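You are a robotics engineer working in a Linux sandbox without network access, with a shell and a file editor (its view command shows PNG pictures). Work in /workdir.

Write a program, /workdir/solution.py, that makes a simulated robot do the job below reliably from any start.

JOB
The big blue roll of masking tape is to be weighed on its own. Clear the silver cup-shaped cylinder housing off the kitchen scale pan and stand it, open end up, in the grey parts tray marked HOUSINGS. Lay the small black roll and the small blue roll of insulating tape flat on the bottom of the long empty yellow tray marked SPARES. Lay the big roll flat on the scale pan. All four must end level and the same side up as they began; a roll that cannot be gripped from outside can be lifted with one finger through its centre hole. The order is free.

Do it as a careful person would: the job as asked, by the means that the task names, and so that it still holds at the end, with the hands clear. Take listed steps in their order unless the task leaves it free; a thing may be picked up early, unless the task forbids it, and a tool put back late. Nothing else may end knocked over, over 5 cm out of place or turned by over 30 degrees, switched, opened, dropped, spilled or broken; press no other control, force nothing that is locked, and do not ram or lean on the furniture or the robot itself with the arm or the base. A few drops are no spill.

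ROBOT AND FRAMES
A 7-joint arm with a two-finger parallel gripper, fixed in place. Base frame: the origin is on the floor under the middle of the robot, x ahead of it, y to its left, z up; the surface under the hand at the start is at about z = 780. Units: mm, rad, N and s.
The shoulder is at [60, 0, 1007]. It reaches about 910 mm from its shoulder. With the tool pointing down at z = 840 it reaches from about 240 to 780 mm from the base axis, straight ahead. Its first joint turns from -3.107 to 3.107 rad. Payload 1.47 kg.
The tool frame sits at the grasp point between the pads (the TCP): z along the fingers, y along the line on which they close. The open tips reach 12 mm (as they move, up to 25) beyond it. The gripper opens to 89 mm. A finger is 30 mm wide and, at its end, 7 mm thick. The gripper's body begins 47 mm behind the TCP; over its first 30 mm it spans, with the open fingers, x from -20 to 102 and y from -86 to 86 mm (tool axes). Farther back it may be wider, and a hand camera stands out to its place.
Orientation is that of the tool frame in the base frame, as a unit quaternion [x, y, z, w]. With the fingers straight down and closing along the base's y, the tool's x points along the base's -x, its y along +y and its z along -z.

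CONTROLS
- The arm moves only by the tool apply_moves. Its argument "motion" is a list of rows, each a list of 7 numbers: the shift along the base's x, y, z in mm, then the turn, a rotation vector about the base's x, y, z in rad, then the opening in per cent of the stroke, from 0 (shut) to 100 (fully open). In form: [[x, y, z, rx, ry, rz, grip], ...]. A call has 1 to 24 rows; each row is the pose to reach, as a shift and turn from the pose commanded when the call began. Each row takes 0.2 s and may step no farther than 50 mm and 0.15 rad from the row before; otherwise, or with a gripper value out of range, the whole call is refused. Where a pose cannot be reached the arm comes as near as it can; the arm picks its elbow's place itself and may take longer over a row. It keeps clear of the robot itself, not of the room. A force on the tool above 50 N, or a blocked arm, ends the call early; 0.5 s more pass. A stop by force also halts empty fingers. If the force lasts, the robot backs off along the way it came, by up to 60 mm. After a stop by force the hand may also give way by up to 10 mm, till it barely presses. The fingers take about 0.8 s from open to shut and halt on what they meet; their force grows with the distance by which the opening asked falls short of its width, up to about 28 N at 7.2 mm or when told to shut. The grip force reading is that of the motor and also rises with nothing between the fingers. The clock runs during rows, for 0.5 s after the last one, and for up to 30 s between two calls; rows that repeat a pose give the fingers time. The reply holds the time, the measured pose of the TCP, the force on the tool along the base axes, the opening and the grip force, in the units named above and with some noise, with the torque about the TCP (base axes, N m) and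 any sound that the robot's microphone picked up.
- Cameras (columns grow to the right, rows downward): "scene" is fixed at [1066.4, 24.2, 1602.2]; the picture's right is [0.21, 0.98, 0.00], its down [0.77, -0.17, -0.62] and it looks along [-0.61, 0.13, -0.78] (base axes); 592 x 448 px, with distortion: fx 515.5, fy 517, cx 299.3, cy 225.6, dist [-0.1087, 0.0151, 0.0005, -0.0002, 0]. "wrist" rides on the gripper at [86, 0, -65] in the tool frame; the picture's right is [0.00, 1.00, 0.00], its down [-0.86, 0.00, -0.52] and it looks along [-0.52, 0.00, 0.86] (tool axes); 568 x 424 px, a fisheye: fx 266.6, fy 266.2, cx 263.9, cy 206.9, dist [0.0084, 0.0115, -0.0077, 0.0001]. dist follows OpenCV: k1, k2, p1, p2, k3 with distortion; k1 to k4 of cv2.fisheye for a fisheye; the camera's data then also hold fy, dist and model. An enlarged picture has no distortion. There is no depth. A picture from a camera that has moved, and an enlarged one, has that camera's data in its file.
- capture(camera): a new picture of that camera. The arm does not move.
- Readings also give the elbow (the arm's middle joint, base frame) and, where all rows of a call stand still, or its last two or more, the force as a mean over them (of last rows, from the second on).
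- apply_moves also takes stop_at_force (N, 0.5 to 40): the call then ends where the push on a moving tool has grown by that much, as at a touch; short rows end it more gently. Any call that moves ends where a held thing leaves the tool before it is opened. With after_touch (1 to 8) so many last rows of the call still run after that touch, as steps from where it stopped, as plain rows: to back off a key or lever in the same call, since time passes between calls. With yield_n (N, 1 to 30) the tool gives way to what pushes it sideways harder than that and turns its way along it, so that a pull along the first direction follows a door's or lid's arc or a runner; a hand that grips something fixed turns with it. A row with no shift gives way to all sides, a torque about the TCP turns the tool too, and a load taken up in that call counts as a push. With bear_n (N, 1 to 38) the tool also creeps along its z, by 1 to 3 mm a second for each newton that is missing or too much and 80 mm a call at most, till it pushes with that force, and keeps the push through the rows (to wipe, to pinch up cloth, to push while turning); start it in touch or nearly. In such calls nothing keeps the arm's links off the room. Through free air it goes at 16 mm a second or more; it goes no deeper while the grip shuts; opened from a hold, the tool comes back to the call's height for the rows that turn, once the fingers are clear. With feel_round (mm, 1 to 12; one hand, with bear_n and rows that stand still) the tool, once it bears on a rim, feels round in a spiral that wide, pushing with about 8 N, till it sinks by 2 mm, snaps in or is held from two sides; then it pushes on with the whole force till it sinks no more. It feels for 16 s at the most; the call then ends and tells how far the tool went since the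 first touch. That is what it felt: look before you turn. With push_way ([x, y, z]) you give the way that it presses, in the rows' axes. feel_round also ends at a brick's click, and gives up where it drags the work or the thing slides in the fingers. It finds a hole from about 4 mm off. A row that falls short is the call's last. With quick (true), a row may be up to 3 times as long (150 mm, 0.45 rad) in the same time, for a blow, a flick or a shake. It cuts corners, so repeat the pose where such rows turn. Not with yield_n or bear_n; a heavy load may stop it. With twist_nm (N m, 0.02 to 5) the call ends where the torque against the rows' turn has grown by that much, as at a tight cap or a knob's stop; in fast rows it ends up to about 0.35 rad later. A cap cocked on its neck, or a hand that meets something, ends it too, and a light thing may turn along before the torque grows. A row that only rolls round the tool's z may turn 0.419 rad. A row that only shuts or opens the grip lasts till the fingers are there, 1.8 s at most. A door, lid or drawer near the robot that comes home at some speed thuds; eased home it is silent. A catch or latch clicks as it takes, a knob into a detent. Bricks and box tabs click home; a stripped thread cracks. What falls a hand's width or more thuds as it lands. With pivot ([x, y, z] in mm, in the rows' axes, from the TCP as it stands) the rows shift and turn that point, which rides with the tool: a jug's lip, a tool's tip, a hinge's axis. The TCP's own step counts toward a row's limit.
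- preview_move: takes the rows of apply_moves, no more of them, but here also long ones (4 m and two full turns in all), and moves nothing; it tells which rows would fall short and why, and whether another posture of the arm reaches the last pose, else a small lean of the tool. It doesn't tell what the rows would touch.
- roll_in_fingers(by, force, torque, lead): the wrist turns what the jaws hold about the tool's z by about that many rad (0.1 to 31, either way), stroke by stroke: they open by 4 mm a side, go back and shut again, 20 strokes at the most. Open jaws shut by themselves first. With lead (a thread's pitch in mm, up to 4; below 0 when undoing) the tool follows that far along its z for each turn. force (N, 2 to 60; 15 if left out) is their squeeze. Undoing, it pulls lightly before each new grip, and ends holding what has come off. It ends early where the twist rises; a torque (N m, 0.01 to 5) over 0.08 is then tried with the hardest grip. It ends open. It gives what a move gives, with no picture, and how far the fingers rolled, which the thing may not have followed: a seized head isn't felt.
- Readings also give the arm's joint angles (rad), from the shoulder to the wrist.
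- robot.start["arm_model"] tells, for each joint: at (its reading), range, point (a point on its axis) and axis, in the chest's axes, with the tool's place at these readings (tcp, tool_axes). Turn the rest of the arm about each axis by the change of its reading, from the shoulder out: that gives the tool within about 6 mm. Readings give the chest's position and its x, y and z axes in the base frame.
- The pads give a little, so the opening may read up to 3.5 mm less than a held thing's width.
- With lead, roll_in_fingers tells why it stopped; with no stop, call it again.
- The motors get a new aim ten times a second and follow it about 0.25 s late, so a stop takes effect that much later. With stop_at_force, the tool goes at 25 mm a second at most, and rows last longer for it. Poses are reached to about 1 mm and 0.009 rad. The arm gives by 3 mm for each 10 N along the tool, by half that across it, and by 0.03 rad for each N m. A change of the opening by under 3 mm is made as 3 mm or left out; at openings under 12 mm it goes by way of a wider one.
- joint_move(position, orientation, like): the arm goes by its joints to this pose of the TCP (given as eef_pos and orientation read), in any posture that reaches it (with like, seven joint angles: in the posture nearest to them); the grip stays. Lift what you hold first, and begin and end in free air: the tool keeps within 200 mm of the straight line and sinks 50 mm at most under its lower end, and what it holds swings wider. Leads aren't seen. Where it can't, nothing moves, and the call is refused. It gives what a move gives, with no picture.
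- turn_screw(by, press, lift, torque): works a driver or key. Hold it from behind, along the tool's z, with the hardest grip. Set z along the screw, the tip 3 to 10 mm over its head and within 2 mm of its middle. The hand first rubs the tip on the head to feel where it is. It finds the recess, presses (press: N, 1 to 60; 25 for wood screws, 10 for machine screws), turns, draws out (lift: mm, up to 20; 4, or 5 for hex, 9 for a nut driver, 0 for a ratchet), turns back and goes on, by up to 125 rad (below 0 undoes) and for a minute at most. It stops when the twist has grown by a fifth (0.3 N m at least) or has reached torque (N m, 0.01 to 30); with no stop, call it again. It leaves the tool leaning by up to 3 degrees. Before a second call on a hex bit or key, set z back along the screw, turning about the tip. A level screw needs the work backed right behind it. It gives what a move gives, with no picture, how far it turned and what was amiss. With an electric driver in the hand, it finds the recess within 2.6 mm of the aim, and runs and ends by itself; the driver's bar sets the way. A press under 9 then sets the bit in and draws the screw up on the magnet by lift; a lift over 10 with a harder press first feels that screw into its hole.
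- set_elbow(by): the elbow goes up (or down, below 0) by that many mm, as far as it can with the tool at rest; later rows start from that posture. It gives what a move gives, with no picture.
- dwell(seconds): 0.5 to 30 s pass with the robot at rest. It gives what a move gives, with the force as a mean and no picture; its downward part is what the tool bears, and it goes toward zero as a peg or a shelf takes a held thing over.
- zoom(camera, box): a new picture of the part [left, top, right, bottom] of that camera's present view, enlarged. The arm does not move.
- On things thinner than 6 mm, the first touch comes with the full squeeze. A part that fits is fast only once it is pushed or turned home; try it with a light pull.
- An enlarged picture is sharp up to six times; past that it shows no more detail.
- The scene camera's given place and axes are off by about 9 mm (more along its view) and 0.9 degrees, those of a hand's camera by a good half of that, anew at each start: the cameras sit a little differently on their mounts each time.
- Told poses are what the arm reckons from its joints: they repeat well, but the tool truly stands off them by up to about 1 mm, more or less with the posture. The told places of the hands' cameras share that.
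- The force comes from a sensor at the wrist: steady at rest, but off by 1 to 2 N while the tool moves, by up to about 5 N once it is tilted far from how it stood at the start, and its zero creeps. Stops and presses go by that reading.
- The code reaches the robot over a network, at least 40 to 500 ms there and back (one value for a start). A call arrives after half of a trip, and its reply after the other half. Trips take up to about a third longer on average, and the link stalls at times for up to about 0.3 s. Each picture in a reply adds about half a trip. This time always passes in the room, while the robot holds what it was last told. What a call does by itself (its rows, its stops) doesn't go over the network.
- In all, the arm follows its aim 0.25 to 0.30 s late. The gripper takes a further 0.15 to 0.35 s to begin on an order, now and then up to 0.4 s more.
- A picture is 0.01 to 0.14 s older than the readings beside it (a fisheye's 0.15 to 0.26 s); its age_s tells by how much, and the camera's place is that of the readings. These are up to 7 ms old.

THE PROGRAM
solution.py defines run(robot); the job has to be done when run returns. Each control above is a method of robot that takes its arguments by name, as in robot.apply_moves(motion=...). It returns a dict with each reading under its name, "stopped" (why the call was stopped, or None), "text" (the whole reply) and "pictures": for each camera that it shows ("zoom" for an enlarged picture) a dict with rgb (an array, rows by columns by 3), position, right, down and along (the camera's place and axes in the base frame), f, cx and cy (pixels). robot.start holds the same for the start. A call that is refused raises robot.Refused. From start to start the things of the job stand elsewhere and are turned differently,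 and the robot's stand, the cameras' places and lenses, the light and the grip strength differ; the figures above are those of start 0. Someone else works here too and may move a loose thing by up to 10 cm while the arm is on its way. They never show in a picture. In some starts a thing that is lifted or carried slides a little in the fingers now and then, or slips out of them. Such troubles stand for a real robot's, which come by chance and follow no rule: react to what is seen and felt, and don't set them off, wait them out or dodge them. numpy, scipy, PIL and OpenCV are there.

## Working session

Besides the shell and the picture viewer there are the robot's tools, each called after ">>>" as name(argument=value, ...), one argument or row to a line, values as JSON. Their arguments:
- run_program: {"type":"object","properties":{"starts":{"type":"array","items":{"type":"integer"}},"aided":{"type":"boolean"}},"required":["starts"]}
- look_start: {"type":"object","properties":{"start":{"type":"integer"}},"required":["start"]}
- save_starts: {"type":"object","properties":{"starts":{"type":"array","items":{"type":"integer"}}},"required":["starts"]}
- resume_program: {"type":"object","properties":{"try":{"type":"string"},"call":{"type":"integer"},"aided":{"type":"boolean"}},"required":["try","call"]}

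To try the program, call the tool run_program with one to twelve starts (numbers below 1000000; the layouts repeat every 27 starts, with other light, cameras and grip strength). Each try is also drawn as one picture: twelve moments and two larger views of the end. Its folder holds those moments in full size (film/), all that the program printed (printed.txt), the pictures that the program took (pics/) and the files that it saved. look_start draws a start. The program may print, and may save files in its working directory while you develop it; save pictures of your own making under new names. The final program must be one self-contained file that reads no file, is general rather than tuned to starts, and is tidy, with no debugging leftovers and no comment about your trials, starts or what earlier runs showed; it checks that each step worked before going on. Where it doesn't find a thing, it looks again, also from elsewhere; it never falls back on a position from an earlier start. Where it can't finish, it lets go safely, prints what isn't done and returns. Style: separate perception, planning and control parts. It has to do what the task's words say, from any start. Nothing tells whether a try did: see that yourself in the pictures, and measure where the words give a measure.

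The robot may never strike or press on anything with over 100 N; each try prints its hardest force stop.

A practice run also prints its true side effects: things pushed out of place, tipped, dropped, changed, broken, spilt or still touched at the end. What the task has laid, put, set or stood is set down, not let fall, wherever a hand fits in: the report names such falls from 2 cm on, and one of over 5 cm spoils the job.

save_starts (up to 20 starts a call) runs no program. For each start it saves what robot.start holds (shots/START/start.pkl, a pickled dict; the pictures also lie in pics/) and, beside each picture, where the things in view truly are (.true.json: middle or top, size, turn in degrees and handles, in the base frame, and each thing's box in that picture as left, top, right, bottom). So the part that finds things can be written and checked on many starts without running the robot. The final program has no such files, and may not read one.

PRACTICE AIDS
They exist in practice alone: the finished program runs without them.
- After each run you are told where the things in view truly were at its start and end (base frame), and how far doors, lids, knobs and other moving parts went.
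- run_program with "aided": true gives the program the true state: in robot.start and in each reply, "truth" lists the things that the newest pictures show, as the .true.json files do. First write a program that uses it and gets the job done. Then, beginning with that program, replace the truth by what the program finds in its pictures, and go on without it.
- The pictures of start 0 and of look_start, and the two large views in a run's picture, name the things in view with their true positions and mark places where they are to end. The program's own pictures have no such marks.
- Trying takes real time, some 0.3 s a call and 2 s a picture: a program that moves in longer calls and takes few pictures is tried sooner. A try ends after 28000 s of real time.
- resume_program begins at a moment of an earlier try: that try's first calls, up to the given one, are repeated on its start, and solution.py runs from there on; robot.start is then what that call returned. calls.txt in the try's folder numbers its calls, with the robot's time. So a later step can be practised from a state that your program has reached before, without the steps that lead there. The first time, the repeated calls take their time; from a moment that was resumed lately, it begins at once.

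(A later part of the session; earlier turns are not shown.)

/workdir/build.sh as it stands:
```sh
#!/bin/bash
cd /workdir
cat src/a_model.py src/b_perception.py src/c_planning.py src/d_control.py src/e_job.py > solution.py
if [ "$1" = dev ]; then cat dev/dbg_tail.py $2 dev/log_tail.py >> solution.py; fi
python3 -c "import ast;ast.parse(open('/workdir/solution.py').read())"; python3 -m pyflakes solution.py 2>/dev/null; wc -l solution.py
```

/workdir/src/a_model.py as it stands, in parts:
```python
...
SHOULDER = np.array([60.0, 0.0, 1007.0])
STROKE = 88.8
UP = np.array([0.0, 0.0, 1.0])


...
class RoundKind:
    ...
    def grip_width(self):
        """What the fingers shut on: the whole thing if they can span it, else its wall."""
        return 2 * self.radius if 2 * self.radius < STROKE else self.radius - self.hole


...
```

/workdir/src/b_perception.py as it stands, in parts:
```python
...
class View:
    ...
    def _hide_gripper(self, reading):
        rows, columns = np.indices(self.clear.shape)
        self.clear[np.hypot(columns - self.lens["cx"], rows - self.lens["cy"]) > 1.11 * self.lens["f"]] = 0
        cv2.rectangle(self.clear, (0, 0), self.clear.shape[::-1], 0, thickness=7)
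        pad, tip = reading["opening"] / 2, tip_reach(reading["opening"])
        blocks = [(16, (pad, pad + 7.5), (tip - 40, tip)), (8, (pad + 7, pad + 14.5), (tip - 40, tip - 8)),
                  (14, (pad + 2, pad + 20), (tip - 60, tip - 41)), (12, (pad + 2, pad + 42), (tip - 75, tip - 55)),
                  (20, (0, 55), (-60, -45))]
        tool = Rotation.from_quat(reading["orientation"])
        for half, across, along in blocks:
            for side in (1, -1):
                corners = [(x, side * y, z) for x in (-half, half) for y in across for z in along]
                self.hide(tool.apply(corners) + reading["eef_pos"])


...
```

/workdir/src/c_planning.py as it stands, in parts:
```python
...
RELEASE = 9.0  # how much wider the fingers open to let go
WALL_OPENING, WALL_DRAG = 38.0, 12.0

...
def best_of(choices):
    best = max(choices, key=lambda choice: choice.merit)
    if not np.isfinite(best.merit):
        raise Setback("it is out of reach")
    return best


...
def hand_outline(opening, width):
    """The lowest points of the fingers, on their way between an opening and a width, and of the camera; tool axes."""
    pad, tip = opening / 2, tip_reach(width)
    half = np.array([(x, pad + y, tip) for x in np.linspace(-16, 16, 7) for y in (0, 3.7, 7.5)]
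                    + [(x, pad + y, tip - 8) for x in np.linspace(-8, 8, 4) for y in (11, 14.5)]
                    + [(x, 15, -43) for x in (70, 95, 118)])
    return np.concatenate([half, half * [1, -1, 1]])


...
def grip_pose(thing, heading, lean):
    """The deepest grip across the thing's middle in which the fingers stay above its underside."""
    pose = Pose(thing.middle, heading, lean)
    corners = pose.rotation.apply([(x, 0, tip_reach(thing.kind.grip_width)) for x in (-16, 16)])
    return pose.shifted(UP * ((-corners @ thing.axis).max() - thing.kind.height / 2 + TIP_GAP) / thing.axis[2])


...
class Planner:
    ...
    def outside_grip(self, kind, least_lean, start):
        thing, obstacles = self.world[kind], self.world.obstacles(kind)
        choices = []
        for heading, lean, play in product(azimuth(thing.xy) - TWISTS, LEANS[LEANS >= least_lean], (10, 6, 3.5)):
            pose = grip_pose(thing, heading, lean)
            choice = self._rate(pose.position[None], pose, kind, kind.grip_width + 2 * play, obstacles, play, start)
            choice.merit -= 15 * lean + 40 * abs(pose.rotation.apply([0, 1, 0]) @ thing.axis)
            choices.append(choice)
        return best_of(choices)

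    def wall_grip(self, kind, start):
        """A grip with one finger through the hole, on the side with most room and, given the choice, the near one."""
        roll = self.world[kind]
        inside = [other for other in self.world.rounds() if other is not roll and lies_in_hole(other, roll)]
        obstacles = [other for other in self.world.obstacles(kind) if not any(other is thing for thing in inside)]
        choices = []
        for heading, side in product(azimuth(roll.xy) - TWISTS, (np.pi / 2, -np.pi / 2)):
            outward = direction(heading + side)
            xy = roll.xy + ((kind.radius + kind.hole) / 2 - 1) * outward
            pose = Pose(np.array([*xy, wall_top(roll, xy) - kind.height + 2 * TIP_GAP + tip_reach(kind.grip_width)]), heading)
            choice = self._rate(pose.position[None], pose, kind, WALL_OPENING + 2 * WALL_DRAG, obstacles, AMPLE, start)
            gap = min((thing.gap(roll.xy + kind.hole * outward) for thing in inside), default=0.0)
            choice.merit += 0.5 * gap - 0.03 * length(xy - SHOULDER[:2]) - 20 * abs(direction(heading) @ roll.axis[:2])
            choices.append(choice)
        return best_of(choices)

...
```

```bash
cd /workdir; wc -l src/*; cat runs/009_start0/notes.txt | cut -c1-170
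```

```text
  223 src/a_model.py
  418 src/b_perception.py
  206 src/c_planning.py
   99 src/d_control.py
  302 src/e_job.py
 1248 total
[13] note big blue roll: ('q0.81 sh1.00', [519.7, 500.2, 805.0], 0.0)
[13] calibrate : ([-0.8, -1.9, 1.0], [0.2, 0.1, 0.1])
[16] note scale: ('q0.61 sh1.00', [519.2, 279.3, 798.0], -0.2)
[16] note HOUSINGS tray: None
[16] note SPARES tray: None
[16] note silver housing: ('q0.70 sh1.00', [599.2, 295.1, 823.0], 0.0)
[16] note small black roll: ('q0.89 sh1.00', [517.4, 314.8, 817.0], 0.0)
[16] note small blue roll: ('q0.84 sh1.00', [519.9, 499.8, 799.0], 0.0)
[19] note HOUSINGS tray: ('q0.61 sh1.00', [714.7, 165.3, 802.0], 89.9)
[19] note SPARES tray: None
[22] note SPARES tray: ('q0.51 sh1.00', [527.8, -20.9, 804.0], 9.7)
[22] survey : {'big blue roll': [519.7, 500.2], 'scale': [519.2, 279.3], 'silver housing': [599.2, 295.1], 'small black roll': [517.4, 314.8], 'small blue roll': [519.9, 
[25] note HOUSINGS tray: ('q0.68 sh1.00', [714.8, 165.3, 802.0], 89.9)
[25] note silver housing: None
[25] note black housing: ('q0.57 sh1.00', [691.8, 117.7, 808.0], 0.0)
[28] note silver housing: None
[31] note silver housing: ('q0.76 sh1.00', [539.6, 251.8, 823.0], 0.0)
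[34] note silver housing: ('q0.74 sh1.00', [539.6, 251.2, 823.0], 0.0)
[34] note small black roll: ('q0.92 sh0.74', [518.0, 315.2, 817.0], 0.0)
[37] note silver housing: ('q0.69 sh1.00', [539.8, 251.6, 823.0], 0.0)
[37] note small black roll: ('q0.91 sh1.00', [518.1, 315.6, 817.0], 0.0)
[38] _hover silver housing: ([539.8, 251.6, 824.3], 'twist -1.48 lean 0.00 op 60')
[42] _grip_outside silver housing: ([1.6, -0.0, 12.6], 'depth 23.7 tilt 0.7 op 39.6')
[45] _see_hold : ([-1.8, 0.4, 14.9], 'depth 21.3 tilt 2.6 op 39.6')
[46] _carry_over HOUSINGS tray: ([713.7, 185.8, 810.4], 'twist -2.06 lean -0.04')
[48] _see_hold : ([-1.0, 0.5, 14.3], 'depth 21.9 tilt 0.4 op 39.6')
[48] note HOUSINGS tray: ('q0.65 sh0.66', [714.7, 166.2, 802.0], 89.8)
[48] note black housing: ('q0.44 sh0.68', [691.6, 117.9, 808.0], 0.0)
[49] _carry_over HOUSINGS tray: ([714.0, 186.2, 809.9], 'twist -2.07 lean -0.04')
[50] _lower : foot-floor 0.6 force [0.2, -0.3, 1.0]
[54] note silver housing: ('q0.76 sh1.00', [714.5, 186.2, 808.0], 0.0)
[57] note SPARES tray: ('q0.75 sh1.00', [512.1, -24.5, 804.0], 9.8)
[60] note small black roll: ('q0.91 sh1.00', [517.9, 314.9, 817.0], 0.0)
[60] note small blue roll: None
[60] note big blue roll: None
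[61] _hover small black roll: ([517.9, 314.9, 820.8], 'twist -0.79 lean 0.00 op 82')
[65] _grip_outside small black roll: ([0.1, 0.0, 13.4], 'depth 16.4 tilt 0.1 op 60.8')
[68] _see_hold : ([0.0, 0.4, 13.4], 'depth 16.4 tilt 0.0 op 60.8')
[69] _carry_over SPARES tray: ([555.1, -16.9, 805.9], 'twist -1.11 lean -0.00')
[71] _see_hold : ([0.0, 0.2, 13.3], 'depth 16.5 tilt 0.2 op 60.8')
[71] note SPARES tray: ('q0.70 sh0.64', [512.0, -24.0, 804.0], 9.9)
[72] _carry_over SPARES tray: ([555.2, -16.4, 805.8], 'twist -1.11 lean 0.00')
[73] _lower : foot-floor 1.1 force [0.1, -0.6, 1.2]
[77] note small black roll: ('q0.81 sh1.00', [554.6, -17.2, 802.0], 0.0)
[80] note scale: ('q0.56 sh0.94', [519.6, 280.5, 798.0], -0.0)
[83] note big blue roll: ('q0.77 sh0.91', [519.8, 500.6, 805.0], 0.0)
[83] note small blue roll: ('q0.78 sh0.98', [519.8, 500.6, 799.0], 0.0)
[84] _hover big blue roll: ([485.8, 469.6, 810.0], 'twist -1.48 lean 0.00 op 62')
[92] back_off : 
[95] note big blue roll: ('q0.81 sh1.00', [509.2, 491.9, 805.0], 0.0)
[95] note small blue roll: ('q0.84 sh1.00', [505.4, 487.9, 799.0], 0.0)
[98] note scale: ('q0.56 sh0.94', [519.5, 280.4, 798.0], -0.0)
[101] note big blue roll: ('q0.75 sh0.91', [509.3, 491.8, 805.0], 0.0)
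[101] note small blue roll: ('q0.80 sh0.97', [505.5, 487.6, 799.0], 0.0)
[102] _hover big blue roll: ([550.1, 513.1, 810.0], 'twist -1.24 lean 0.00 op 62')
[111] _grip_wall big blue roll: ([-0.1, -47.1, 24.2], 'depth 13.3 tilt 0.0 op 20.4')
[114] _see_hold : ([0.8, -45.3, 24.4], 'depth 13.3 tilt 0.3 op 20.4')
[115] _carry_over scale: ([570.0, 312.0, 834.9], 'twist -1.81 lean -0.00')
[117] _see_hold : ([1.3, -45.3, 24.2], 'depth 13.3 tilt 0.1 op 20.4')
[117] note scale: ('q0.51 sh0.80', [519.4, 280.0, 798.0], -0.4)
[118] _carry_over scale: ([570.1, 311.2, 834.7], 'twist -1.82 lean -0.00')
[119] _lower : foot-floor -0.2 force [0.2, 0.2, 0.2]
[123] note big blue roll: ('q0.73 sh0.86', [536.7, 280.4, 823.0], 0.0)
[126] note SPARES tray: ('q0.76 sh1.00', [511.9, -24.5, 804.0], 9.8)
[126] note small black roll: ('q0.87 sh1.00', [555.1, -16.7, 802.0], 0.0)
[129] note small blue roll: ('q0.79 sh1.00', [515.6, 494.2, 799.0], 0.0)
[132] note small blue roll: ('q0.77 sh1.00', [515.4, 494.1, 799.0], 0.0)
[133] _hover small blue roll: ([515.4, 494.1, 802.8], 'twist -0.61 lean 0.00 op 82')
[137] _grip_outside small blue roll: ([-0.1, 0.0, 13.5], 'depth 16.3 tilt 0.7 op 61.6')
[140] _see_hold : ([0.1, -0.1, 13.7], 'depth 16.1 tilt 0.7 op 61.6')
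[142] _carry_over SPARES tray: ([468.5, -32.3, 806.2], 'twist -1.16 lean -0.01')
[144] _see_hold : ([-0.0, 0.1, 13.7], 'depth 16.1 tilt 0.3 op 61.6')
[144] note SPARES tray: ('q0.54 sh0.73', [511.6, -24.2, 804.0], 9.8)
[144] note small black roll: ('q0.81 sh1.00', [555.7, -16.9, 802.0], 0.0)
[145] _carry_over SPARES tray: ([468.1, -31.7, 806.2], 'twist -1.16 lean -0.01')
[146] _lower : foot-floor 0.8 force [0.2, -0.1, 0.4]
[150] note small blue roll: ('q0.79 sh1.00', [467.5, -32.0, 802.0], 0.0)
[153] note SPARES tray: ('q0.77 sh1.00', [511.8, -24.3, 804.0], 9.8)
[153] note small black roll: ('q0.87 sh1.00', [554.9, -16.5, 802.0], 0.0)
[153] note small blue roll: ('q0.83 sh1.00', [467.0, -31.5, 802.0], 0.0)
[153] note small black roll: ('q0.87 sh1.00', [554.9, -16.5, 802.0], 0.0)
[153] note small blue roll: ('q0.83 sh1.00', [467.0, -31.5, 802.0], 0.0)
[156] note HOUSINGS tray: ('q0.69 sh1.00', [714.8, 165.6, 802.0], 89.9)
[156] note silver housing: ('q0.81 sh1.00', [714.3, 186.4, 808.0], 0.0)
[156] note black housing: ('q0.56 sh1.00', [691.7, 118.1, 808.0], 0.0)
[156] note silver housing: ('q0.81 sh1.00', [714.3, 186.4, 808.0], 0.0)
[159] note scale: ('q0.57 sh0.94', [519.8, 280.5, 798.0], -0.0)
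[159] note big blue roll: ('q0.81 sh1.00', [537.1, 280.2, 823.0], 0.0)
[159] note big blue roll: ('q0.81 sh1.00', [537.1, 280.2, 823.0], 0.0)
[159] _inspect : 
[159] back_off : 
```

View /workdir/runs/009_start0/film.png

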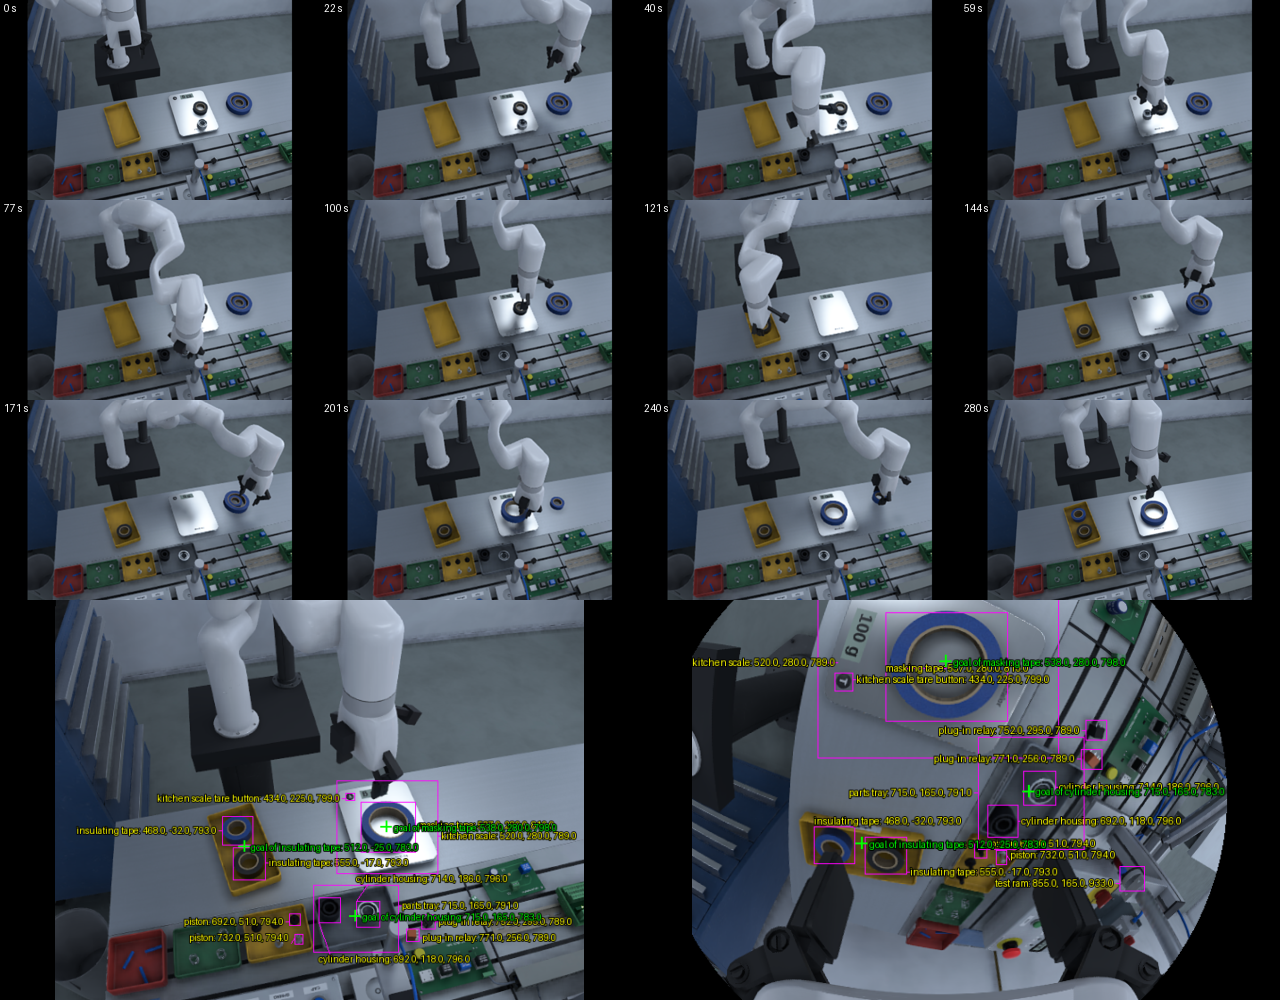

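```bash
cd /workdir; python3 - <<'E'
s=open('src/c_planning.py').read()
s=s.replace('''            choices.append(choice)
        return best_of(choices)

    def preview_place''','''            choices.append(choice)
        return replace(best_of(choices), opening=WALL_OPENING)

    def preview_place''')
s=s.replace("xy = roll.xy + ((kind.radius + kind.hole) / 2 - 1) * outward","xy = roll.xy + (kind.radius - kind.grip_width / 2) * outward")
s=s.replace("np.linspace(-16, 16, 7)","np.linspace(-PAD_HALF, PAD_HALF, 7)").replace("for x in (-16, 16)","for x in (-PAD_HALF, PAD_HALF)")
s=s.replace("WALL_OPENING, WALL_DRAG = 38.0, 12.0","WALL_OPENING, WALL_DRAG = 36.0, 12.0")
open('src/c_planning.py','w').write(s)
s=open('src/a_model.py').read()
s=s.replace("STROKE = 88.8\n","STROKE = 88.8\nPAD_HALF = 15.5  # half a finger's width\n")
s=s.replace("else self.radius - self.hole","else self.radius - np.sqrt(self.hole ** 2 - PAD_HALF ** 2)")
open('src/a_model.py','w').write(s)
s=open('src/b_perception.py').read()
s=s.replace("blocks = [(16, (pad","blocks = [(PAD_HALF, (pad")
open('src/b_perception.py','w').write(s)
E
bash build.sh dev
```

```text
1304 solution.py
```

>>> run_program(
  starts=[4,67,14,3,8,12,23,19,1,5,6,7],
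  aided=true,
)

```text
start 4: the program ran to its end; ended at 620 s after 389 calls; force stops 0; side effects: housing silver tipped; cylinder housing was let fall 3 cm into its place; picture: runs/010_start4/film.png
truly, at the start (base frame, mm): cylinder housing middle [462.0, 132.0, 810.0], turned -146.0 degrees; housings tray top [715.0, 65.0, 783.0], turned -90.0 degrees; insulating tape middle [518.0, 215.0, 807.0], turned -90.0 degrees; spares tray top [464.0, -98.0, 783.0], turned 65.0 degrees; insulating tape middle [520.0, 400.0, 789.0], turned -90.0 degrees; masking tape middle [520.0, 400.0, 792.0], turned -90.0 degrees; kitchen scale pan top [538.0, 180.0, 798.0], turned -90.0 degrees; kitchen scale tare button middle [434.0, 125.0, 799.0], slid to -0.0 (shut 0.0, open 2.0); kitchen scale middle [520.0, 180.0, 789.0], turned -90.0 degrees; capacitor middle [692.0, 352.0, 796.0], turned -87.0 degrees; two-pole terminal block middle [730.0, 297.0, 787.0], turned -65.0 degrees; relay middle [692.0, 427.0, 791.0], turned -87.0 degrees
truly, at the end (base frame, mm): cylinder housing middle [645.0, 126.0, 802.0], turned -123.0 degrees; housings tray top [717.0, 64.0, 783.0], turned -91.0 degrees; insulating tape middle [482.0, -59.0, 793.0], turned -44.0 degrees; spares tray top [464.0, -98.0, 783.0], turned 65.0 degrees; insulating tape middle [445.0, -137.0, 793.0], turned -47.0 degrees; masking tape middle [538.0, 180.0, 810.0], turned -176.0 degrees; kitchen scale pan top [538.0, 180.0, 798.0], turned -90.0 degrees; kitchen scale middle [520.0, 180.0, 789.0], turned -90.0 degrees; kitchen scale tare button middle [434.0, 125.0, 799.0], slid to -0.0 (shut 0.0, open 2.0); cylinder housing middle [693.0, 18.0, 796.0], turned -17.0 degrees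; parts tray middle [717.0, 64.0, 791.0], turned -91.0 degrees; piston middle [692.0, -49.0, 794.0], turned -90.0 degrees; parts tray middle [464.0, -98.0, 792.0], turned 65.0 degrees; test ram middle [855.0, 65.0, 933.0], slid to 0.0 (shut 0.0, open 98.0); plug-in relay middle [752.0, 194.0, 789.0], turned -70.0 degrees; plug-in relay middle [771.0, 156.0, 789.0], turned -105.0 degrees
truly, parts that move: kitchen scale tare button slides from 0 (shut) to 2 (open) mm: -0 at the start, -0 to -0 on the way, -0 at the end; test ram slides from 0 (shut) to 98 (open) mm: 0 at the start, 0 to 0 on the way, 0 at the end; relay test button slides from 0 (shut) to 4 (open) mm: -0 at the start, -0 to -0 on the way, -0 at the end; cap feed button slides from 0 (shut) to 4 (open) mm: -0 at the start, -0 to -0 on the way, -0 at the end
  [43] STOP stopped in row 9: the held thing left the tool; the commanded pose is now the measured one
The silver housing: it slipped out of the fingers.
The silver housing: it does not lie still.
The silver housing: it does not lie still.
The silver housing: it does not lie still.
The silver housing: it does not lie still.
The silver housing: it does not lie still.
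The silver housing: it does not lie still.
Not done: the silver housing does not lie level in its place (HOUSINGS tray).

start 67: the program ran to its end; ended at 215 s after 136 calls; force stops 0; side effects: none; picture: runs/010_start67/film.png
truly, at the start (base frame, mm): cylinder housing middle [593.0, 155.0, 810.0], turned -116.0 degrees; housings tray top [715.0, 65.0, 783.0], turned -90.0 degrees; insulating tape middle [518.0, 215.0, 807.0], turned -90.0 degrees; spares tray top [502.0, -259.0, 783.0], turned 52.0 degrees; insulating tape middle [520.0, 400.0, 789.0], turned -90.0 degrees; masking tape middle [520.0, 400.0, 792.0], turned -90.0 degrees; kitchen scale pan top [538.0, 180.0, 798.0], turned -90.0 degrees; kitchen scale middle [520.0, 180.0, 789.0], turned -90.0 degrees; kitchen scale tare button middle [434.0, 125.0, 799.0], slid to -0.0 (shut 0.0, open 2.0); capacitor middle [692.0, 352.0, 796.0], turned -87.0 degrees; relay middle [692.0, 427.0, 791.0], turned -87.0 degrees; circuit board middle [705.0, 390.0, 783.0], turned -87.0 degrees; three-pole terminal block middle [724.0, 388.0, 791.0], turned -87.0 degrees; two-pole terminal block middle [730.0, 297.0, 787.0], turned -65.0 degrees
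truly, at the end (base frame, mm): cylinder housing middle [714.0, 86.0, 796.0], turned -71.0 degrees; housings tray top [715.0, 65.0, 783.0], turned -90.0 degrees; insulating tape middle [529.0, -224.0, 793.0], turned -145.0 degrees; spares tray top [502.0, -259.0, 783.0], turned 52.0 degrees; insulating tape middle [475.0, -293.0, 793.0], turned -146.0 degrees; masking tape middle [538.0, 180.0, 810.0], turned -170.0 degrees; kitchen scale pan top [538.0, 180.0, 798.0], turned -90.0 degrees; kitchen scale middle [520.0, 180.0, 789.0], turned -90.0 degrees; kitchen scale tare button middle [434.0, 125.0, 799.0], slid to -0.0 (shut 0.0, open 2.0); cylinder housing middle [692.0, 18.0, 796.0], turned -16.0 degrees; parts tray middle [715.0, 65.0, 791.0], turned -90.0 degrees; piston middle [692.0, -49.0, 794.0], turned -90.0 degrees; test ram middle [855.0, 65.0, 933.0], slid to 0.0 (shut 0.0, open 98.0); plug-in relay middle [752.0, 195.0, 789.0], turned -70.0 degrees; plug-in relay middle [771.0, 156.0, 789.0], turned -105.0 degrees; piston middle [692.0, -85.0, 794.0], turned -90.0 degrees
truly, parts that move: kitchen scale tare button slides from 0 (shut) to 2 (open) mm: -0 at the start, -0 to -0 on the way, -0 at the end; test ram slides from 0 (shut) to 98 (open) mm: 0 at the start, 0 to 0 on the way, 0 at the end; relay test button slides from 0 (shut) to 4 (open) mm: -0 at the start, -0 to -0 on the way, -0 at the end
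Done: all four things lie level in their places.

start 14: the program ran to its end; ended at 239 s after 139 calls; force stops 0; side effects: none; picture: runs/010_start14/film.png
truly, at the start (base frame, mm): cylinder housing middle [589.0, 312.0, 810.0], turned 99.0 degrees; housings tray top [556.0, 119.0, 783.0], turned 1.0 degrees; insulating tape middle [518.0, 315.0, 807.0], turned -90.0 degrees; spares tray top [495.0, -138.0, 783.0], turned 165.0 degrees; insulating tape middle [520.0, 500.0, 789.0], turned -90.0 degrees; masking tape middle [520.0, 500.0, 792.0], turned -90.0 degrees; kitchen scale pan top [538.0, 280.0, 798.0], turned -90.0 degrees; parts tray middle [495.0, -138.0, 792.0], turned 165.0 degrees; coil spring middle [694.0, -130.0, 792.0], turned -70.0 degrees; hose offcut middle [696.0, -212.0, 787.0], turned -80.0 degrees; coil spring middle [694.0, -81.0, 792.0], turned -90.0 degrees; parts tray middle [714.0, -115.0, 788.0], turned -90.0 degrees; hose offcut middle [708.0, -258.0, 787.0], turned -30.0 degrees; parts tray middle [718.0, -238.0, 794.0], turned -90.0 degrees; coil spring middle [732.0, -138.0, 792.0], turned -30.0 degrees; piston middle [692.0, -21.0, 794.0], turned -90.0 degrees
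truly, at the end (base frame, mm): cylinder housing middle [557.0, 117.0, 796.0], turned 98.0 degrees; housings tray top [556.0, 119.0, 783.0], turned 1.0 degrees; insulating tape middle [538.0, -147.0, 793.0], turned -142.0 degrees; spares tray top [495.0, -138.0, 783.0], turned 166.0 degrees; insulating tape middle [451.0, -125.0, 793.0], turned -38.0 degrees; masking tape middle [538.0, 281.0, 810.0], turned -170.0 degrees; kitchen scale pan top [538.0, 280.0, 798.0], turned -90.0 degrees; kitchen scale middle [520.0, 280.0, 789.0], turned -90.0 degrees; parts tray middle [556.0, 119.0, 791.0], turned 1.0 degrees; cylinder housing middle [604.0, 97.0, 796.0], turned 75.0 degrees; kitchen scale tare button middle [434.0, 225.0, 799.0], slid to -0.0 (shut 0.0, open 2.0); piston middle [692.0, 51.0, 794.0], turned -90.0 degrees; test ram middle [855.0, 165.0, 933.0], slid to 0.0 (shut 0.0, open 98.0); plug-in relay middle [752.0, 294.0, 789.0], turned -70.0 degrees; plug-in relay middle [771.0, 256.0, 789.0], turned -105.0 degrees; piston middle [732.0, 51.0, 794.0], turned -90.0 degrees
truly, parts that move: kitchen scale tare button slides from 0 (shut) to 2 (open) mm: -0 at the start, -0 to -0 on the way, -0 at the end; test ram slides from 0 (shut) to 98 (open) mm: 0 at the start, 0 to 0 on the way, 0 at the end; cap feed button slides from 0 (shut) to 4 (open) mm: -0 at the start, -0 to -0 on the way, -0 at the end
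Done: all four things lie level in their places.

start 3: the program ran to its end; ended at 208 s after 132 calls; force stops 0; side effects: none; picture: runs/010_start3/film.png
truly, at the start (base frame, mm): cylinder housing middle [633.0, 233.0, 810.0], turned 94.0 degrees; housings tray top [782.0, 116.0, 783.0], turned -166.0 degrees; insulating tape middle [568.0, 265.0, 807.0], turned -90.0 degrees; spares tray top [561.0, -67.0, 783.0], turned 84.0 degrees; insulating tape middle [570.0, 450.0, 789.0], turned -90.0 degrees; masking tape middle [570.0, 450.0, 792.0], turned -90.0 degrees; kitchen scale pan top [588.0, 230.0, 798.0], turned -90.0 degrees; parts tray middle [561.0, -67.0, 792.0], turned 84.0 degrees; kitchen scale tare button middle [484.0, 175.0, 799.0], slid to -0.0 (shut 0.0, open 2.0); kitchen scale middle [570.0, 230.0, 789.0], turned -90.0 degrees
truly, at the end (base frame, mm): cylinder housing middle [779.0, 112.0, 796.0], turned 117.0 degrees; housings tray top [782.0, 116.0, 783.0], turned -166.0 degrees; insulating tape middle [566.0, -24.0, 793.0], turned -134.0 degrees; spares tray top [561.0, -67.0, 783.0], turned 84.0 degrees; insulating tape middle [557.0, -111.0, 793.0], turned -133.0 degrees; masking tape middle [589.0, 230.0, 810.0], turned -167.0 degrees; kitchen scale pan top [588.0, 230.0, 798.0], turned -90.0 degrees; kitchen scale middle [570.0, 230.0, 789.0], turned -90.0 degrees; kitchen scale tare button middle [484.0, 175.0, 799.0], slid to -0.0 (shut 0.0, open 2.0); cylinder housing middle [731.0, 127.0, 796.0], turned -92.0 degrees; parts tray middle [782.0, 116.0, 791.0], turned -166.0 degrees; piston middle [742.0, 1.0, 794.0], turned -90.0 degrees; test ram middle [905.0, 115.0, 933.0], slid to 0.0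 (shut 0.0, open 98.0); plug-in relay middle [802.0, 244.0, 789.0], turned -70.0 degrees; parts tray middle [561.0, -67.0, 792.0], turned 84.0 degrees; plug-in relay middle [821.0, 206.0, 789.0], turned -105.0 degrees
truly, parts that move: kitchen scale tare button slides from 0 (shut) to 2 (open) mm: -0 at the start, -0 to -0 on the way, -0 at the end; test ram slides from 0 (shut) to 98 (open) mm: 0 at the start, 0 to 0 on the way, 0 at the end; relay test button slides from 0 (shut) to 4 (open) mm: -0 at the start, -0 to -0 on the way, -0 at the end
Done: all four things lie level in their places.

start 8: the program ran to its end; ended at 233 s after 139 calls; force stops 0; side effects: none; picture: runs/010_start8/film.png
truly, at the start (base frame, mm): cylinder housing middle [595.0, 195.0, 810.0], turned 16.0 degrees; housings tray top [740.0, 126.0, 783.0], turned 175.0 degrees; insulating tape middle [518.0, 265.0, 807.0], turned -90.0 degrees; spares tray top [527.0, -213.0, 783.0], turned 79.0 degrees; insulating tape middle [520.0, 450.0, 789.0], turned -90.0 degrees; masking tape middle [520.0, 450.0, 792.0], turned -90.0 degrees; kitchen scale pan top [538.0, 230.0, 798.0], turned -90.0 degrees; parts tray middle [527.0, -213.0, 792.0], turned 79.0 degrees; coil spring middle [694.0, -180.0, 792.0], turned -70.0 degrees; coil spring middle [694.0, -131.0, 792.0], turned -90.0 degrees; hose offcut middle [696.0, -262.0, 787.0], turned -80.0 degrees; piston middle [692.0, -71.0, 794.0], turned -90.0 degrees; parts tray middle [714.0, -165.0, 788.0], turned -90.0 degrees; piston middle [692.0, -35.0, 794.0], turned -90.0 degrees; coil spring middle [732.0, -188.0, 792.0], turned -30.0 degrees; coil spring middle [732.0, -139.0, 792.0], turned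 -50.0 degrees
truly, at the end (base frame, mm): cylinder housing middle [744.0, 115.0, 796.0], turned 17.0 degrees; housings tray top [740.0, 126.0, 783.0], turned 175.0 degrees; insulating tape middle [536.0, -170.0, 793.0], turned -119.0 degrees; spares tray top [527.0, -213.0, 783.0], turned 79.0 degrees; insulating tape middle [519.0, -257.0, 793.0], turned -120.0 degrees; masking tape middle [538.0, 230.0, 810.0], turned 180.0 degrees; kitchen scale pan top [538.0, 230.0, 798.0], turned -90.0 degrees; kitchen scale middle [520.0, 230.0, 789.0], turned -90.0 degrees; kitchen scale tare button middle [434.0, 175.0, 799.0], slid to -0.0 (shut 0.0, open 2.0); cylinder housing middle [695.0, 153.0, 796.0], turned -111.0 degrees; parts tray middle [740.0, 126.0, 791.0], turned 175.0 degrees; piston middle [692.0, 1.0, 794.0], turned -90.0 degrees; test ram middle [855.0, 115.0, 933.0], slid to 0.0 (shut 0.0, open 98.0); plug-in relay middle [752.0, 244.0, 789.0], turned -70.0 degrees; plug-in relay middle [771.0, 206.0, 789.0], turned -105.0 degrees; piston middle [692.0, -35.0, 794.0], turned -90.0 degrees
truly, parts that move: kitchen scale tare button slides from 0 (shut) to 2 (open) mm: -0 at the start, -0 to -0 on the way, -0 at the end; test ram slides from 0 (shut) to 98 (open) mm: 0 at the start, 0 to 0 on the way, 0 at the end; cap feed button slides from 0 (shut) to 4 (open) mm: -0 at the start, -0 to -0 on the way, -0 at the end; relay test button slides from 0 (shut) to 4 (open) mm: -0 at the start, -0 to -0 on the way, -0 at the end
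Done: all four things lie level in their places.

start 12: the program ran to its end; ended at 232 s after 137 calls; force stops 0; side effects: none; picture: runs/010_start12/film.png
truly, at the start (base frame, mm): cylinder housing middle [463.0, 179.0, 810.0], turned 169.0 degrees; housings tray top [507.0, 47.0, 783.0], turned 35.0 degrees; insulating tape middle [518.0, 265.0, 807.0], turned -90.0 degrees; spares tray top [568.0, -191.0, 783.0], turned -87.0 degrees; insulating tape middle [520.0, 450.0, 789.0], turned -90.0 degrees; masking tape middle [520.0, 450.0, 792.0], turned -90.0 degrees; kitchen scale pan top [538.0, 230.0, 798.0], turned -90.0 degrees; parts tray middle [507.0, 47.0, 791.0], turned 35.0 degrees; kitchen scale tare button middle [434.0, 175.0, 799.0], slid to -0.0 (shut 0.0, open 2.0); cylinder housing middle [559.0, 55.0, 796.0], turned 109.0 degrees; kitchen scale middle [520.0, 230.0, 789.0], turned -90.0 degrees; parts tray middle [568.0, -191.0, 792.0], turned -87.0 degrees; piston middle [692.0, 1.0, 794.0], turned -90.0 degrees; piston middle [692.0, -35.0, 794.0], turned -90.0 degrees; piston middle [692.0, -71.0, 794.0], turned -90.0 degrees; parts tray middle [712.0, -35.0, 788.0], turned -90.0 degrees
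truly, at the end (base frame, mm): cylinder housing middle [505.0, 48.0, 796.0], turned 121.0 degrees; housings tray top [507.0, 47.0, 783.0], turned 35.0 degrees; insulating tape middle [567.0, -147.0, 793.0], turned -111.0 degrees; spares tray top [568.0, -191.0, 783.0], turned -87.0 degrees; insulating tape middle [571.0, -234.0, 793.0], turned -120.0 degrees; masking tape middle [538.0, 231.0, 810.0], turned -169.0 degrees; kitchen scale pan top [538.0, 230.0, 798.0], turned -90.0 degrees; cylinder housing middle [559.0, 55.0, 796.0], turned 109.0 degrees; kitchen scale middle [520.0, 230.0, 789.0], turned -90.0 degrees; kitchen scale tare button middle [434.0, 175.0, 799.0], slid to -0.0 (shut 0.0, open 2.0); parts tray middle [507.0, 47.0, 791.0], turned 35.0 degrees; piston middle [692.0, 1.0, 794.0], turned -90.0 degrees; test ram middle [855.0, 115.0, 933.0], slid to 0.0 (shut 0.0, open 98.0); plug-in relay middle [752.0, 245.0, 789.0], turned -70.0 degrees; plug-in relay middle [771.0, 206.0, 789.0], turned -105.0 degrees; piston middle [692.0, -35.0, 794.0], turned -90.0 degrees
truly, parts that move: kitchen scale tare button slides from 0 (shut) to 2 (open) mm: -0 at the start, -0 to -0 on the way, -0 at the end; test ram slides from 0 (shut) to 98 (open) mm: 0 at the start, 0 to 0 on the way, 0 at the end; cap feed button slides from 0 (shut) to 4 (open) mm: -0 at the start, -0 to -0 on the way, -0 at the end
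Done: all four things lie level in their places.

start 23: the program ran to its end; ended at 257 s after 165 calls; force stops 0; side effects: none; picture: runs/010_start23/film.png
truly, at the start (base frame, mm): cylinder housing middle [643.0, 229.0, 810.0], turned -172.0 degrees; housings tray top [765.0, 165.0, 783.0], turned -90.0 degrees; insulating tape middle [568.0, 315.0, 807.0], turned -90.0 degrees; spares tray top [532.0, 15.0, 783.0], turned 109.0 degrees; insulating tape middle [570.0, 500.0, 789.0], turned -90.0 degrees; masking tape middle [570.0, 500.0, 792.0], turned -90.0 degrees; kitchen scale pan top [588.0, 280.0, 798.0], turned -90.0 degrees; parts tray middle [532.0, 15.0, 792.0], turned 109.0 degrees; coil spring middle [744.0, -130.0, 792.0], turned -70.0 degrees; coil spring middle [744.0, -81.0, 792.0], turned -90.0 degrees; hose offcut middle [746.0, -212.0, 787.0], turned -80.0 degrees; piston middle [742.0, -21.0, 794.0], turned -90.0 degrees; parts tray middle [764.0, -115.0, 788.0], turned -90.0 degrees; hose offcut middle [758.0, -258.0, 787.0], turned -30.0 degrees; coil spring middle [782.0, -138.0, 792.0], turned -30.0 degrees; parts tray middle [768.0, -238.0, 794.0], turned -90.0 degrees
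truly, at the end (base frame, mm): cylinder housing middle [762.0, 185.0, 796.0], turned -129.0 degrees; housings tray top [765.0, 165.0, 783.0], turned -90.0 degrees; insulating tape middle [517.0, 57.0, 793.0], turned -119.0 degrees; spares tray top [532.0, 15.0, 783.0], turned 109.0 degrees; insulating tape middle [547.0, -26.0, 793.0], turned -122.0 degrees; masking tape middle [587.0, 280.0, 810.0], turned -172.0 degrees; kitchen scale pan top [588.0, 280.0, 798.0], turned -90.0 degrees; kitchen scale middle [570.0, 280.0, 789.0], turned -90.0 degrees; kitchen scale tare button middle [484.0, 225.0, 799.0], slid to -0.0 (shut 0.0, open 2.0); cylinder housing middle [742.0, 118.0, 796.0], turned -16.0 degrees; parts tray middle [765.0, 165.0, 791.0], turned -90.0 degrees; piston middle [742.0, 51.0, 794.0], turned -90.0 degrees; parts tray middle [532.0, 15.0, 792.0], turned 109.0 degrees; test ram middle [905.0, 165.0, 933.0], slid to 0.0 (shut 0.0, open 98.0); plug-in relay middle [802.0, 294.0, 789.0], turned -70.0 degrees; plug-in relay middle [821.0, 256.0, 789.0], turned -105.0 degrees
truly, parts that move: kitchen scale tare button slides from 0 (shut) to 2 (open) mm: -0 at the start, -0 to -0 on the way, -0 at the end; test ram slides from 0 (shut) to 98 (open) mm: 0 at the start, 0 to 0 on the way, 0 at the end; relay test button slides from 0 (shut) to 4 (open) mm: -0 at the start, -0 to -0 on the way, -0 at the end
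  [115] STOP stopped in row 9: the held thing left the tool; the commanded pose is now the measured one
The small blue roll: it slipped out of the fingers.
Done: all four things lie level in their places.

start 19: the program ran to its end; ended at 224 s after 137 calls; force stops 0; side effects: none; picture: runs/010_start19/film.png
truly, at the start (base frame, mm): cylinder housing middle [474.0, 116.0, 810.0], turned -39.0 degrees; housings tray top [715.0, 65.0, 783.0], turned -90.0 degrees; insulating tape middle [518.0, 215.0, 807.0], turned -90.0 degrees; spares tray top [507.0, -182.0, 783.0], turned 45.0 degrees; insulating tape middle [520.0, 400.0, 789.0], turned -90.0 degrees; masking tape middle [520.0, 400.0, 792.0], turned -90.0 degrees; kitchen scale pan top [538.0, 180.0, 798.0], turned -90.0 degrees; parts tray middle [507.0, -182.0, 792.0], turned 45.0 degrees; coil spring middle [694.0, -230.0, 792.0], turned -70.0 degrees; coil spring middle [694.0, -181.0, 792.0], turned -90.0 degrees; piston middle [692.0, -121.0, 794.0], turned -90.0 degrees; parts tray middle [714.0, -215.0, 788.0], turned -90.0 degrees; piston middle [692.0, -85.0, 794.0], turned -90.0 degrees; coil spring middle [732.0, -238.0, 792.0], turned -30.0 degrees; coil spring middle [732.0, -189.0, 792.0], turned -50.0 degrees
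truly, at the end (base frame, mm): cylinder housing middle [715.0, 90.0, 796.0], turned -37.0 degrees; housings tray top [715.0, 65.0, 783.0], turned -90.0 degrees; insulating tape middle [538.0, -150.0, 793.0], turned -52.0 degrees; spares tray top [507.0, -182.0, 783.0], turned 45.0 degrees; insulating tape middle [477.0, -214.0, 793.0], turned -163.0 degrees; masking tape middle [538.0, 180.0, 810.0], turned -160.0 degrees; kitchen scale pan top [538.0, 180.0, 798.0], turned -90.0 degrees; kitchen scale middle [520.0, 180.0, 789.0], turned -90.0 degrees; kitchen scale tare button middle [434.0, 125.0, 799.0], slid to -0.0 (shut 0.0, open 2.0); cylinder housing middle [692.0, 18.0, 796.0], turned -16.0 degrees; parts tray middle [715.0, 65.0, 791.0], turned -90.0 degrees; piston middle [692.0, -49.0, 794.0], turned -90.0 degrees; test ram middle [855.0, 65.0, 933.0], slid to 0.0 (shut 0.0, open 98.0); plug-in relay middle [752.0, 195.0, 789.0], turned -70.0 degrees; plug-in relay middle [771.0, 156.0, 789.0], turned -105.0 degrees; piston middle [692.0, -85.0, 794.0], turned -90.0 degrees
truly, parts that move: kitchen scale tare button slides from 0 (shut) to 2 (open) mm: -0 at the start, -0 to -0 on the way, -0 at the end; test ram slides from 0 (shut) to 98 (open) mm: 0 at the start, 0 to 0 on the way, 0 at the end; cap feed button slides from 0 (shut) to 4 (open) mm: -0 at the start, -0 to -0 on the way, -0 at the end; relay test button slides from 0 (shut) to 4 (open) mm: -0 at the start, -0 to -0 on the way, -0 at the end
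Done: all four things lie level in their places.

start 1: the program ran to its end; ended at 239 s after 136 calls; force stops 0; side effects: none; picture: runs/010_start1/film.png
truly, at the start (base frame, mm): cylinder housing middle [441.0, 192.0, 810.0], turned 35.0 degrees; housings tray top [665.0, 115.0, 783.0], turned -90.0 degrees; insulating tape middle [468.0, 265.0, 807.0], turned -90.0 degrees; spares tray top [432.0, -203.0, 783.0], turned 173.0 degrees; insulating tape middle [470.0, 450.0, 789.0], turned -90.0 degrees; masking tape middle [470.0, 450.0, 792.0], turned -90.0 degrees; kitchen scale pan top [488.0, 230.0, 798.0], turned -90.0 degrees; kitchen scale middle [470.0, 230.0, 789.0], turned -90.0 degrees; kitchen scale tare button middle [384.0, 175.0, 799.0], slid to -0.0 (shut 0.0, open 2.0); capacitor middle [642.0, 402.0, 796.0], turned -87.0 degrees; relay middle [642.0, 477.0, 791.0], turned -87.0 degrees; circuit board middle [655.0, 440.0, 783.0], turned -87.0 degrees; two-pole terminal block middle [680.0, 347.0, 787.0], turned -65.0 degrees; three-pole terminal block middle [674.0, 438.0, 791.0], turned -87.0 degrees; plug-in relay middle [702.0, 244.0, 789.0], turned -70.0 degrees; plug-in relay middle [721.0, 206.0, 789.0], turned -105.0 degrees
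truly, at the end (base frame, mm): cylinder housing middle [664.0, 137.0, 796.0], turned 74.0 degrees; housings tray top [665.0, 115.0, 783.0], turned -90.0 degrees; insulating tape middle [387.0, -197.0, 793.0], turned -102.0 degrees; spares tray top [432.0, -203.0, 783.0], turned 173.0 degrees; insulating tape middle [476.0, -208.0, 793.0], turned -26.0 degrees; masking tape middle [487.0, 230.0, 810.0], turned -174.0 degrees; kitchen scale pan top [488.0, 230.0, 798.0], turned -90.0 degrees; kitchen scale middle [470.0, 230.0, 789.0], turned -90.0 degrees; kitchen scale tare button middle [384.0, 175.0, 799.0], slid to -0.0 (shut 0.0, open 2.0); cylinder housing middle [642.0, 68.0, 796.0], turned -16.0 degrees; parts tray middle [665.0, 115.0, 791.0], turned -90.0 degrees; piston middle [642.0, 1.0, 794.0], turned -90.0 degrees; test ram middle [805.0, 115.0, 933.0], slid to 0.0 (shut 0.0, open 98.0); plug-in relay middle [702.0, 244.0, 789.0], turned -70.0 degrees; plug-in relay middle [721.0, 206.0, 789.0], turned -105.0 degrees; piston middle [682.0, 1.0, 794.0], turned -90.0 degrees
truly, parts that move: kitchen scale tare button slides from 0 (shut) to 2 (open) mm: -0 at the start, -0 to -0 on the way, -0 at the end; test ram slides from 0 (shut) to 98 (open) mm: 0 at the start, 0 to 0 on the way, 0 at the end; relay test button slides from 0 (shut) to 4 (open) mm: -0 at the start, -0 to -0 on the way, -0 at the end; spring feed button slides from 0 (shut) to 4 (open) mm: -0 at the start, -0 to -0 on the way, -0 at the end; cap feed button slides from 0 (shut) to 4 (open) mm: -0 at the start, -0 to -0 on the way, -0 at the end
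Done: all four things lie level in their places.

start 5: the program ran to its end; ended at 236 s after 137 calls; force stops 0; side effects: none; picture: runs/010_start5/film.png
truly, at the start (base frame, mm): cylinder housing middle [477.0, 173.0, 810.0], turned 172.0 degrees; housings tray top [715.0, 115.0, 783.0], turned -90.0 degrees; insulating tape middle [518.0, 265.0, 807.0], turned -90.0 degrees; spares tray top [522.0, -101.0, 783.0], turned 167.0 degrees; insulating tape middle [520.0, 450.0, 789.0], turned -90.0 degrees; masking tape middle [520.0, 450.0, 792.0], turned -90.0 degrees; kitchen scale pan top [538.0, 230.0, 798.0], turned -90.0 degrees; parts tray middle [522.0, -101.0, 792.0], turned 167.0 degrees; piston middle [692.0, -71.0, 794.0], turned -90.0 degrees; piston middle [692.0, -35.0, 794.0], turned -90.0 degrees; piston middle [692.0, 1.0, 794.0], turned -90.0 degrees; coil spring middle [694.0, -131.0, 792.0], turned -90.0 degrees; parts tray middle [712.0, -35.0, 788.0], turned -90.0 degrees; cylinder housing middle [692.0, 68.0, 796.0], turned -16.0 degrees; piston middle [732.0, -35.0, 794.0], turned -90.0 degrees; coil spring middle [694.0, -180.0, 792.0], turned -70.0 degrees
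truly, at the end (base frame, mm): cylinder housing middle [713.0, 139.0, 796.0], turned 175.0 degrees; housings tray top [715.0, 115.0, 783.0], turned -90.0 degrees; insulating tape middle [565.0, -111.0, 793.0], turned -123.0 degrees; spares tray top [522.0, -101.0, 783.0], turned 167.0 degrees; insulating tape middle [479.0, -91.0, 793.0], turned -127.0 degrees; masking tape middle [538.0, 229.0, 810.0], turned -174.0 degrees; kitchen scale pan top [538.0, 230.0, 798.0], turned -90.0 degrees; kitchen scale middle [520.0, 230.0, 789.0], turned -90.0 degrees; kitchen scale tare button middle [434.0, 175.0, 799.0], slid to -0.0 (shut 0.0, open 2.0); cylinder housing middle [692.0, 68.0, 796.0], turned -16.0 degrees; parts tray middle [715.0, 115.0, 791.0], turned -90.0 degrees; piston middle [692.0, 1.0, 794.0], turned -90.0 degrees; test ram middle [855.0, 115.0, 933.0], slid to 0.0 (shut 0.0, open 98.0); plug-in relay middle [752.0, 244.0, 789.0], turned -70.0 degrees; plug-in relay middle [771.0, 206.0, 789.0], turned -105.0 degrees; piston middle [732.0, 1.0, 794.0], turned -90.0 degrees
truly, parts that move: kitchen scale tare button slides from 0 (shut) to 2 (open) mm: -0 at the start, -0 to -0 on the way, -0 at the end; test ram slides from 0 (shut) to 98 (open) mm: 0 at the start, 0 to 0 on the way, 0 at the end; cap feed button slides from 0 (shut) to 4 (open) mm: -0 at the start, -0 to -0 on the way, -0 at the end; relay test button slides from 0 (shut) to 4 (open) mm: -0 at the start, -0 to -0 on the way, -0 at the end
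Done: all four things lie level in their places.

start 6: the program ran to its end; ended at 211 s after 132 calls; force stops 0; side effects: none; picture: runs/010_start6/film.png
truly, at the start (base frame, mm): cylinder housing middle [544.0, 171.0, 810.0], turned -101.0 degrees; housings tray top [765.0, 115.0, 783.0], turned -90.0 degrees; insulating tape middle [568.0, 265.0, 807.0], turned -90.0 degrees; spares tray top [603.0, -37.0, 783.0], turned -104.0 degrees; insulating tape middle [570.0, 450.0, 789.0], turned -90.0 degrees; masking tape middle [570.0, 450.0, 792.0], turned -90.0 degrees; kitchen scale pan top [588.0, 230.0, 798.0], turned -90.0 degrees; kitchen scale tare button middle [484.0, 175.0, 799.0], slid to -0.0 (shut 0.0, open 2.0); kitchen scale middle [570.0, 230.0, 789.0], turned -90.0 degrees; parts tray middle [603.0, -37.0, 792.0], turned -104.0 degrees; cylinder housing middle [742.0, 68.0, 796.0], turned -16.0 degrees; piston middle [742.0, 1.0, 794.0], turned -90.0 degrees; piston middle [742.0, -35.0, 794.0], turned -90.0 degrees; parts tray middle [765.0, 115.0, 791.0], turned -90.0 degrees; piston middle [742.0, -71.0, 794.0], turned -90.0 degrees; parts tray middle [762.0, -35.0, 788.0], turned -90.0 degrees
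truly, at the end (base frame, mm): cylinder housing middle [754.0, 139.0, 796.0], turned -32.0 degrees; housings tray top [765.0, 115.0, 783.0], turned -90.0 degrees; insulating tape middle [613.0, 6.0, 793.0], turned -46.0 degrees; spares tray top [603.0, -37.0, 783.0], turned -104.0 degrees; insulating tape middle [594.0, -80.0, 793.0], turned -143.0 degrees; masking tape middle [587.0, 231.0, 810.0], turned -165.0 degrees; kitchen scale pan top [588.0, 230.0, 798.0], turned -90.0 degrees; kitchen scale middle [570.0, 230.0, 789.0], turned -90.0 degrees; kitchen scale tare button middle [484.0, 175.0, 799.0], slid to -0.0 (shut 0.0, open 2.0); cylinder housing middle [742.0, 68.0, 796.0], turned -16.0 degrees; parts tray middle [765.0, 115.0, 791.0], turned -90.0 degrees; parts tray middle [603.0, -37.0, 792.0], turned -104.0 degrees; piston middle [742.0, 1.0, 794.0], turned -90.0 degrees; test ram middle [905.0, 115.0, 933.0], slid to 0.0 (shut 0.0, open 98.0); plug-in relay middle [802.0, 244.0, 789.0], turned -70.0 degrees; plug-in relay middle [821.0, 206.0, 789.0], turned -105.0 degrees
truly, parts that move: kitchen scale tare button slides from 0 (shut) to 2 (open) mm: -0 at the start, -0 to -0 on the way, -0 at the end; test ram slides from 0 (shut) to 98 (open) mm: 0 at the start, 0 to 0 on the way, 0 at the end; relay test button slides from 0 (shut) to 4 (open) mm: -0 at the start, -0 to -0 on the way, -0 at the end
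Done: all four things lie level in their places.

start 7: the program ran to its end; ended at 218 s after 139 calls; force stops 0; side effects: none; picture: runs/010_start7/film.png
truly, at the start (base frame, mm): cylinder housing middle [596.0, 241.0, 810.0], turned -158.0 degrees; housings tray top [715.0, 115.0, 783.0], turned -90.0 degrees; insulating tape middle [518.0, 265.0, 807.0], turned -90.0 degrees; spares tray top [496.0, -204.0, 783.0], turned -148.0 degrees; insulating tape middle [520.0, 450.0, 789.0], turned -90.0 degrees; masking tape middle [520.0, 450.0, 792.0], turned -90.0 degrees; kitchen scale pan top [538.0, 230.0, 798.0], turned -90.0 degrees; parts tray middle [496.0, -204.0, 792.0], turned -148.0 degrees; coil spring middle [694.0, -131.0, 792.0], turned -90.0 degrees; piston middle [692.0, -71.0, 794.0], turned -90.0 degrees; piston middle [692.0, -35.0, 794.0], turned -90.0 degrees; kitchen scale tare button middle [434.0, 175.0, 799.0], slid to -0.0 (shut 0.0, open 2.0); piston middle [692.0, 1.0, 794.0], turned -90.0 degrees; parts tray middle [714.0, -165.0, 788.0], turned -90.0 degrees; parts tray middle [712.0, -35.0, 788.0], turned -90.0 degrees; piston middle [732.0, -35.0, 794.0], turned -90.0 degrees
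truly, at the end (base frame, mm): cylinder housing middle [716.0, 139.0, 796.0], turned -27.0 degrees; housings tray top [715.0, 115.0, 783.0], turned -90.0 degrees; insulating tape middle [459.0, -227.0, 793.0], turned -65.0 degrees; spares tray top [496.0, -204.0, 783.0], turned -148.0 degrees; insulating tape middle [533.0, -179.0, 793.0], turned -66.0 degrees; masking tape middle [538.0, 230.0, 810.0], turned -175.0 degrees; kitchen scale pan top [538.0, 230.0, 798.0], turned -90.0 degrees; kitchen scale middle [520.0, 230.0, 789.0], turned -90.0 degrees; kitchen scale tare button middle [434.0, 175.0, 799.0], slid to -0.0 (shut 0.0, open 2.0); cylinder housing middle [692.0, 68.0, 796.0], turned -16.0 degrees; parts tray middle [715.0, 115.0, 791.0], turned -90.0 degrees; piston middle [692.0, 1.0, 794.0], turned -90.0 degrees; test ram middle [855.0, 115.0, 933.0], slid to 0.0 (shut 0.0, open 98.0); plug-in relay middle [752.0, 245.0, 789.0], turned -70.0 degrees; plug-in relay middle [771.0, 206.0, 789.0], turned -105.0 degrees; piston middle [692.0, -35.0, 794.0], turned -90.0 degrees
truly, parts that move: kitchen scale tare button slides from 0 (shut) to 2 (open) mm: -0 at the start, -0 to -0 on the way, -0 at the end; test ram slides from 0 (shut) to 98 (open) mm: 0 at the start, 0 to 0 on the way, 0 at the end; cap feed button slides from 0 (shut) to 4 (open) mm: -0 at the start, -0 to -0 on the way, -0 at the end; relay test button slides from 0 (shut) to 4 (open) mm: -0 at the start, -0 to -0 on the way, -0 at the end
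Done: all four things lie level in their places.
```

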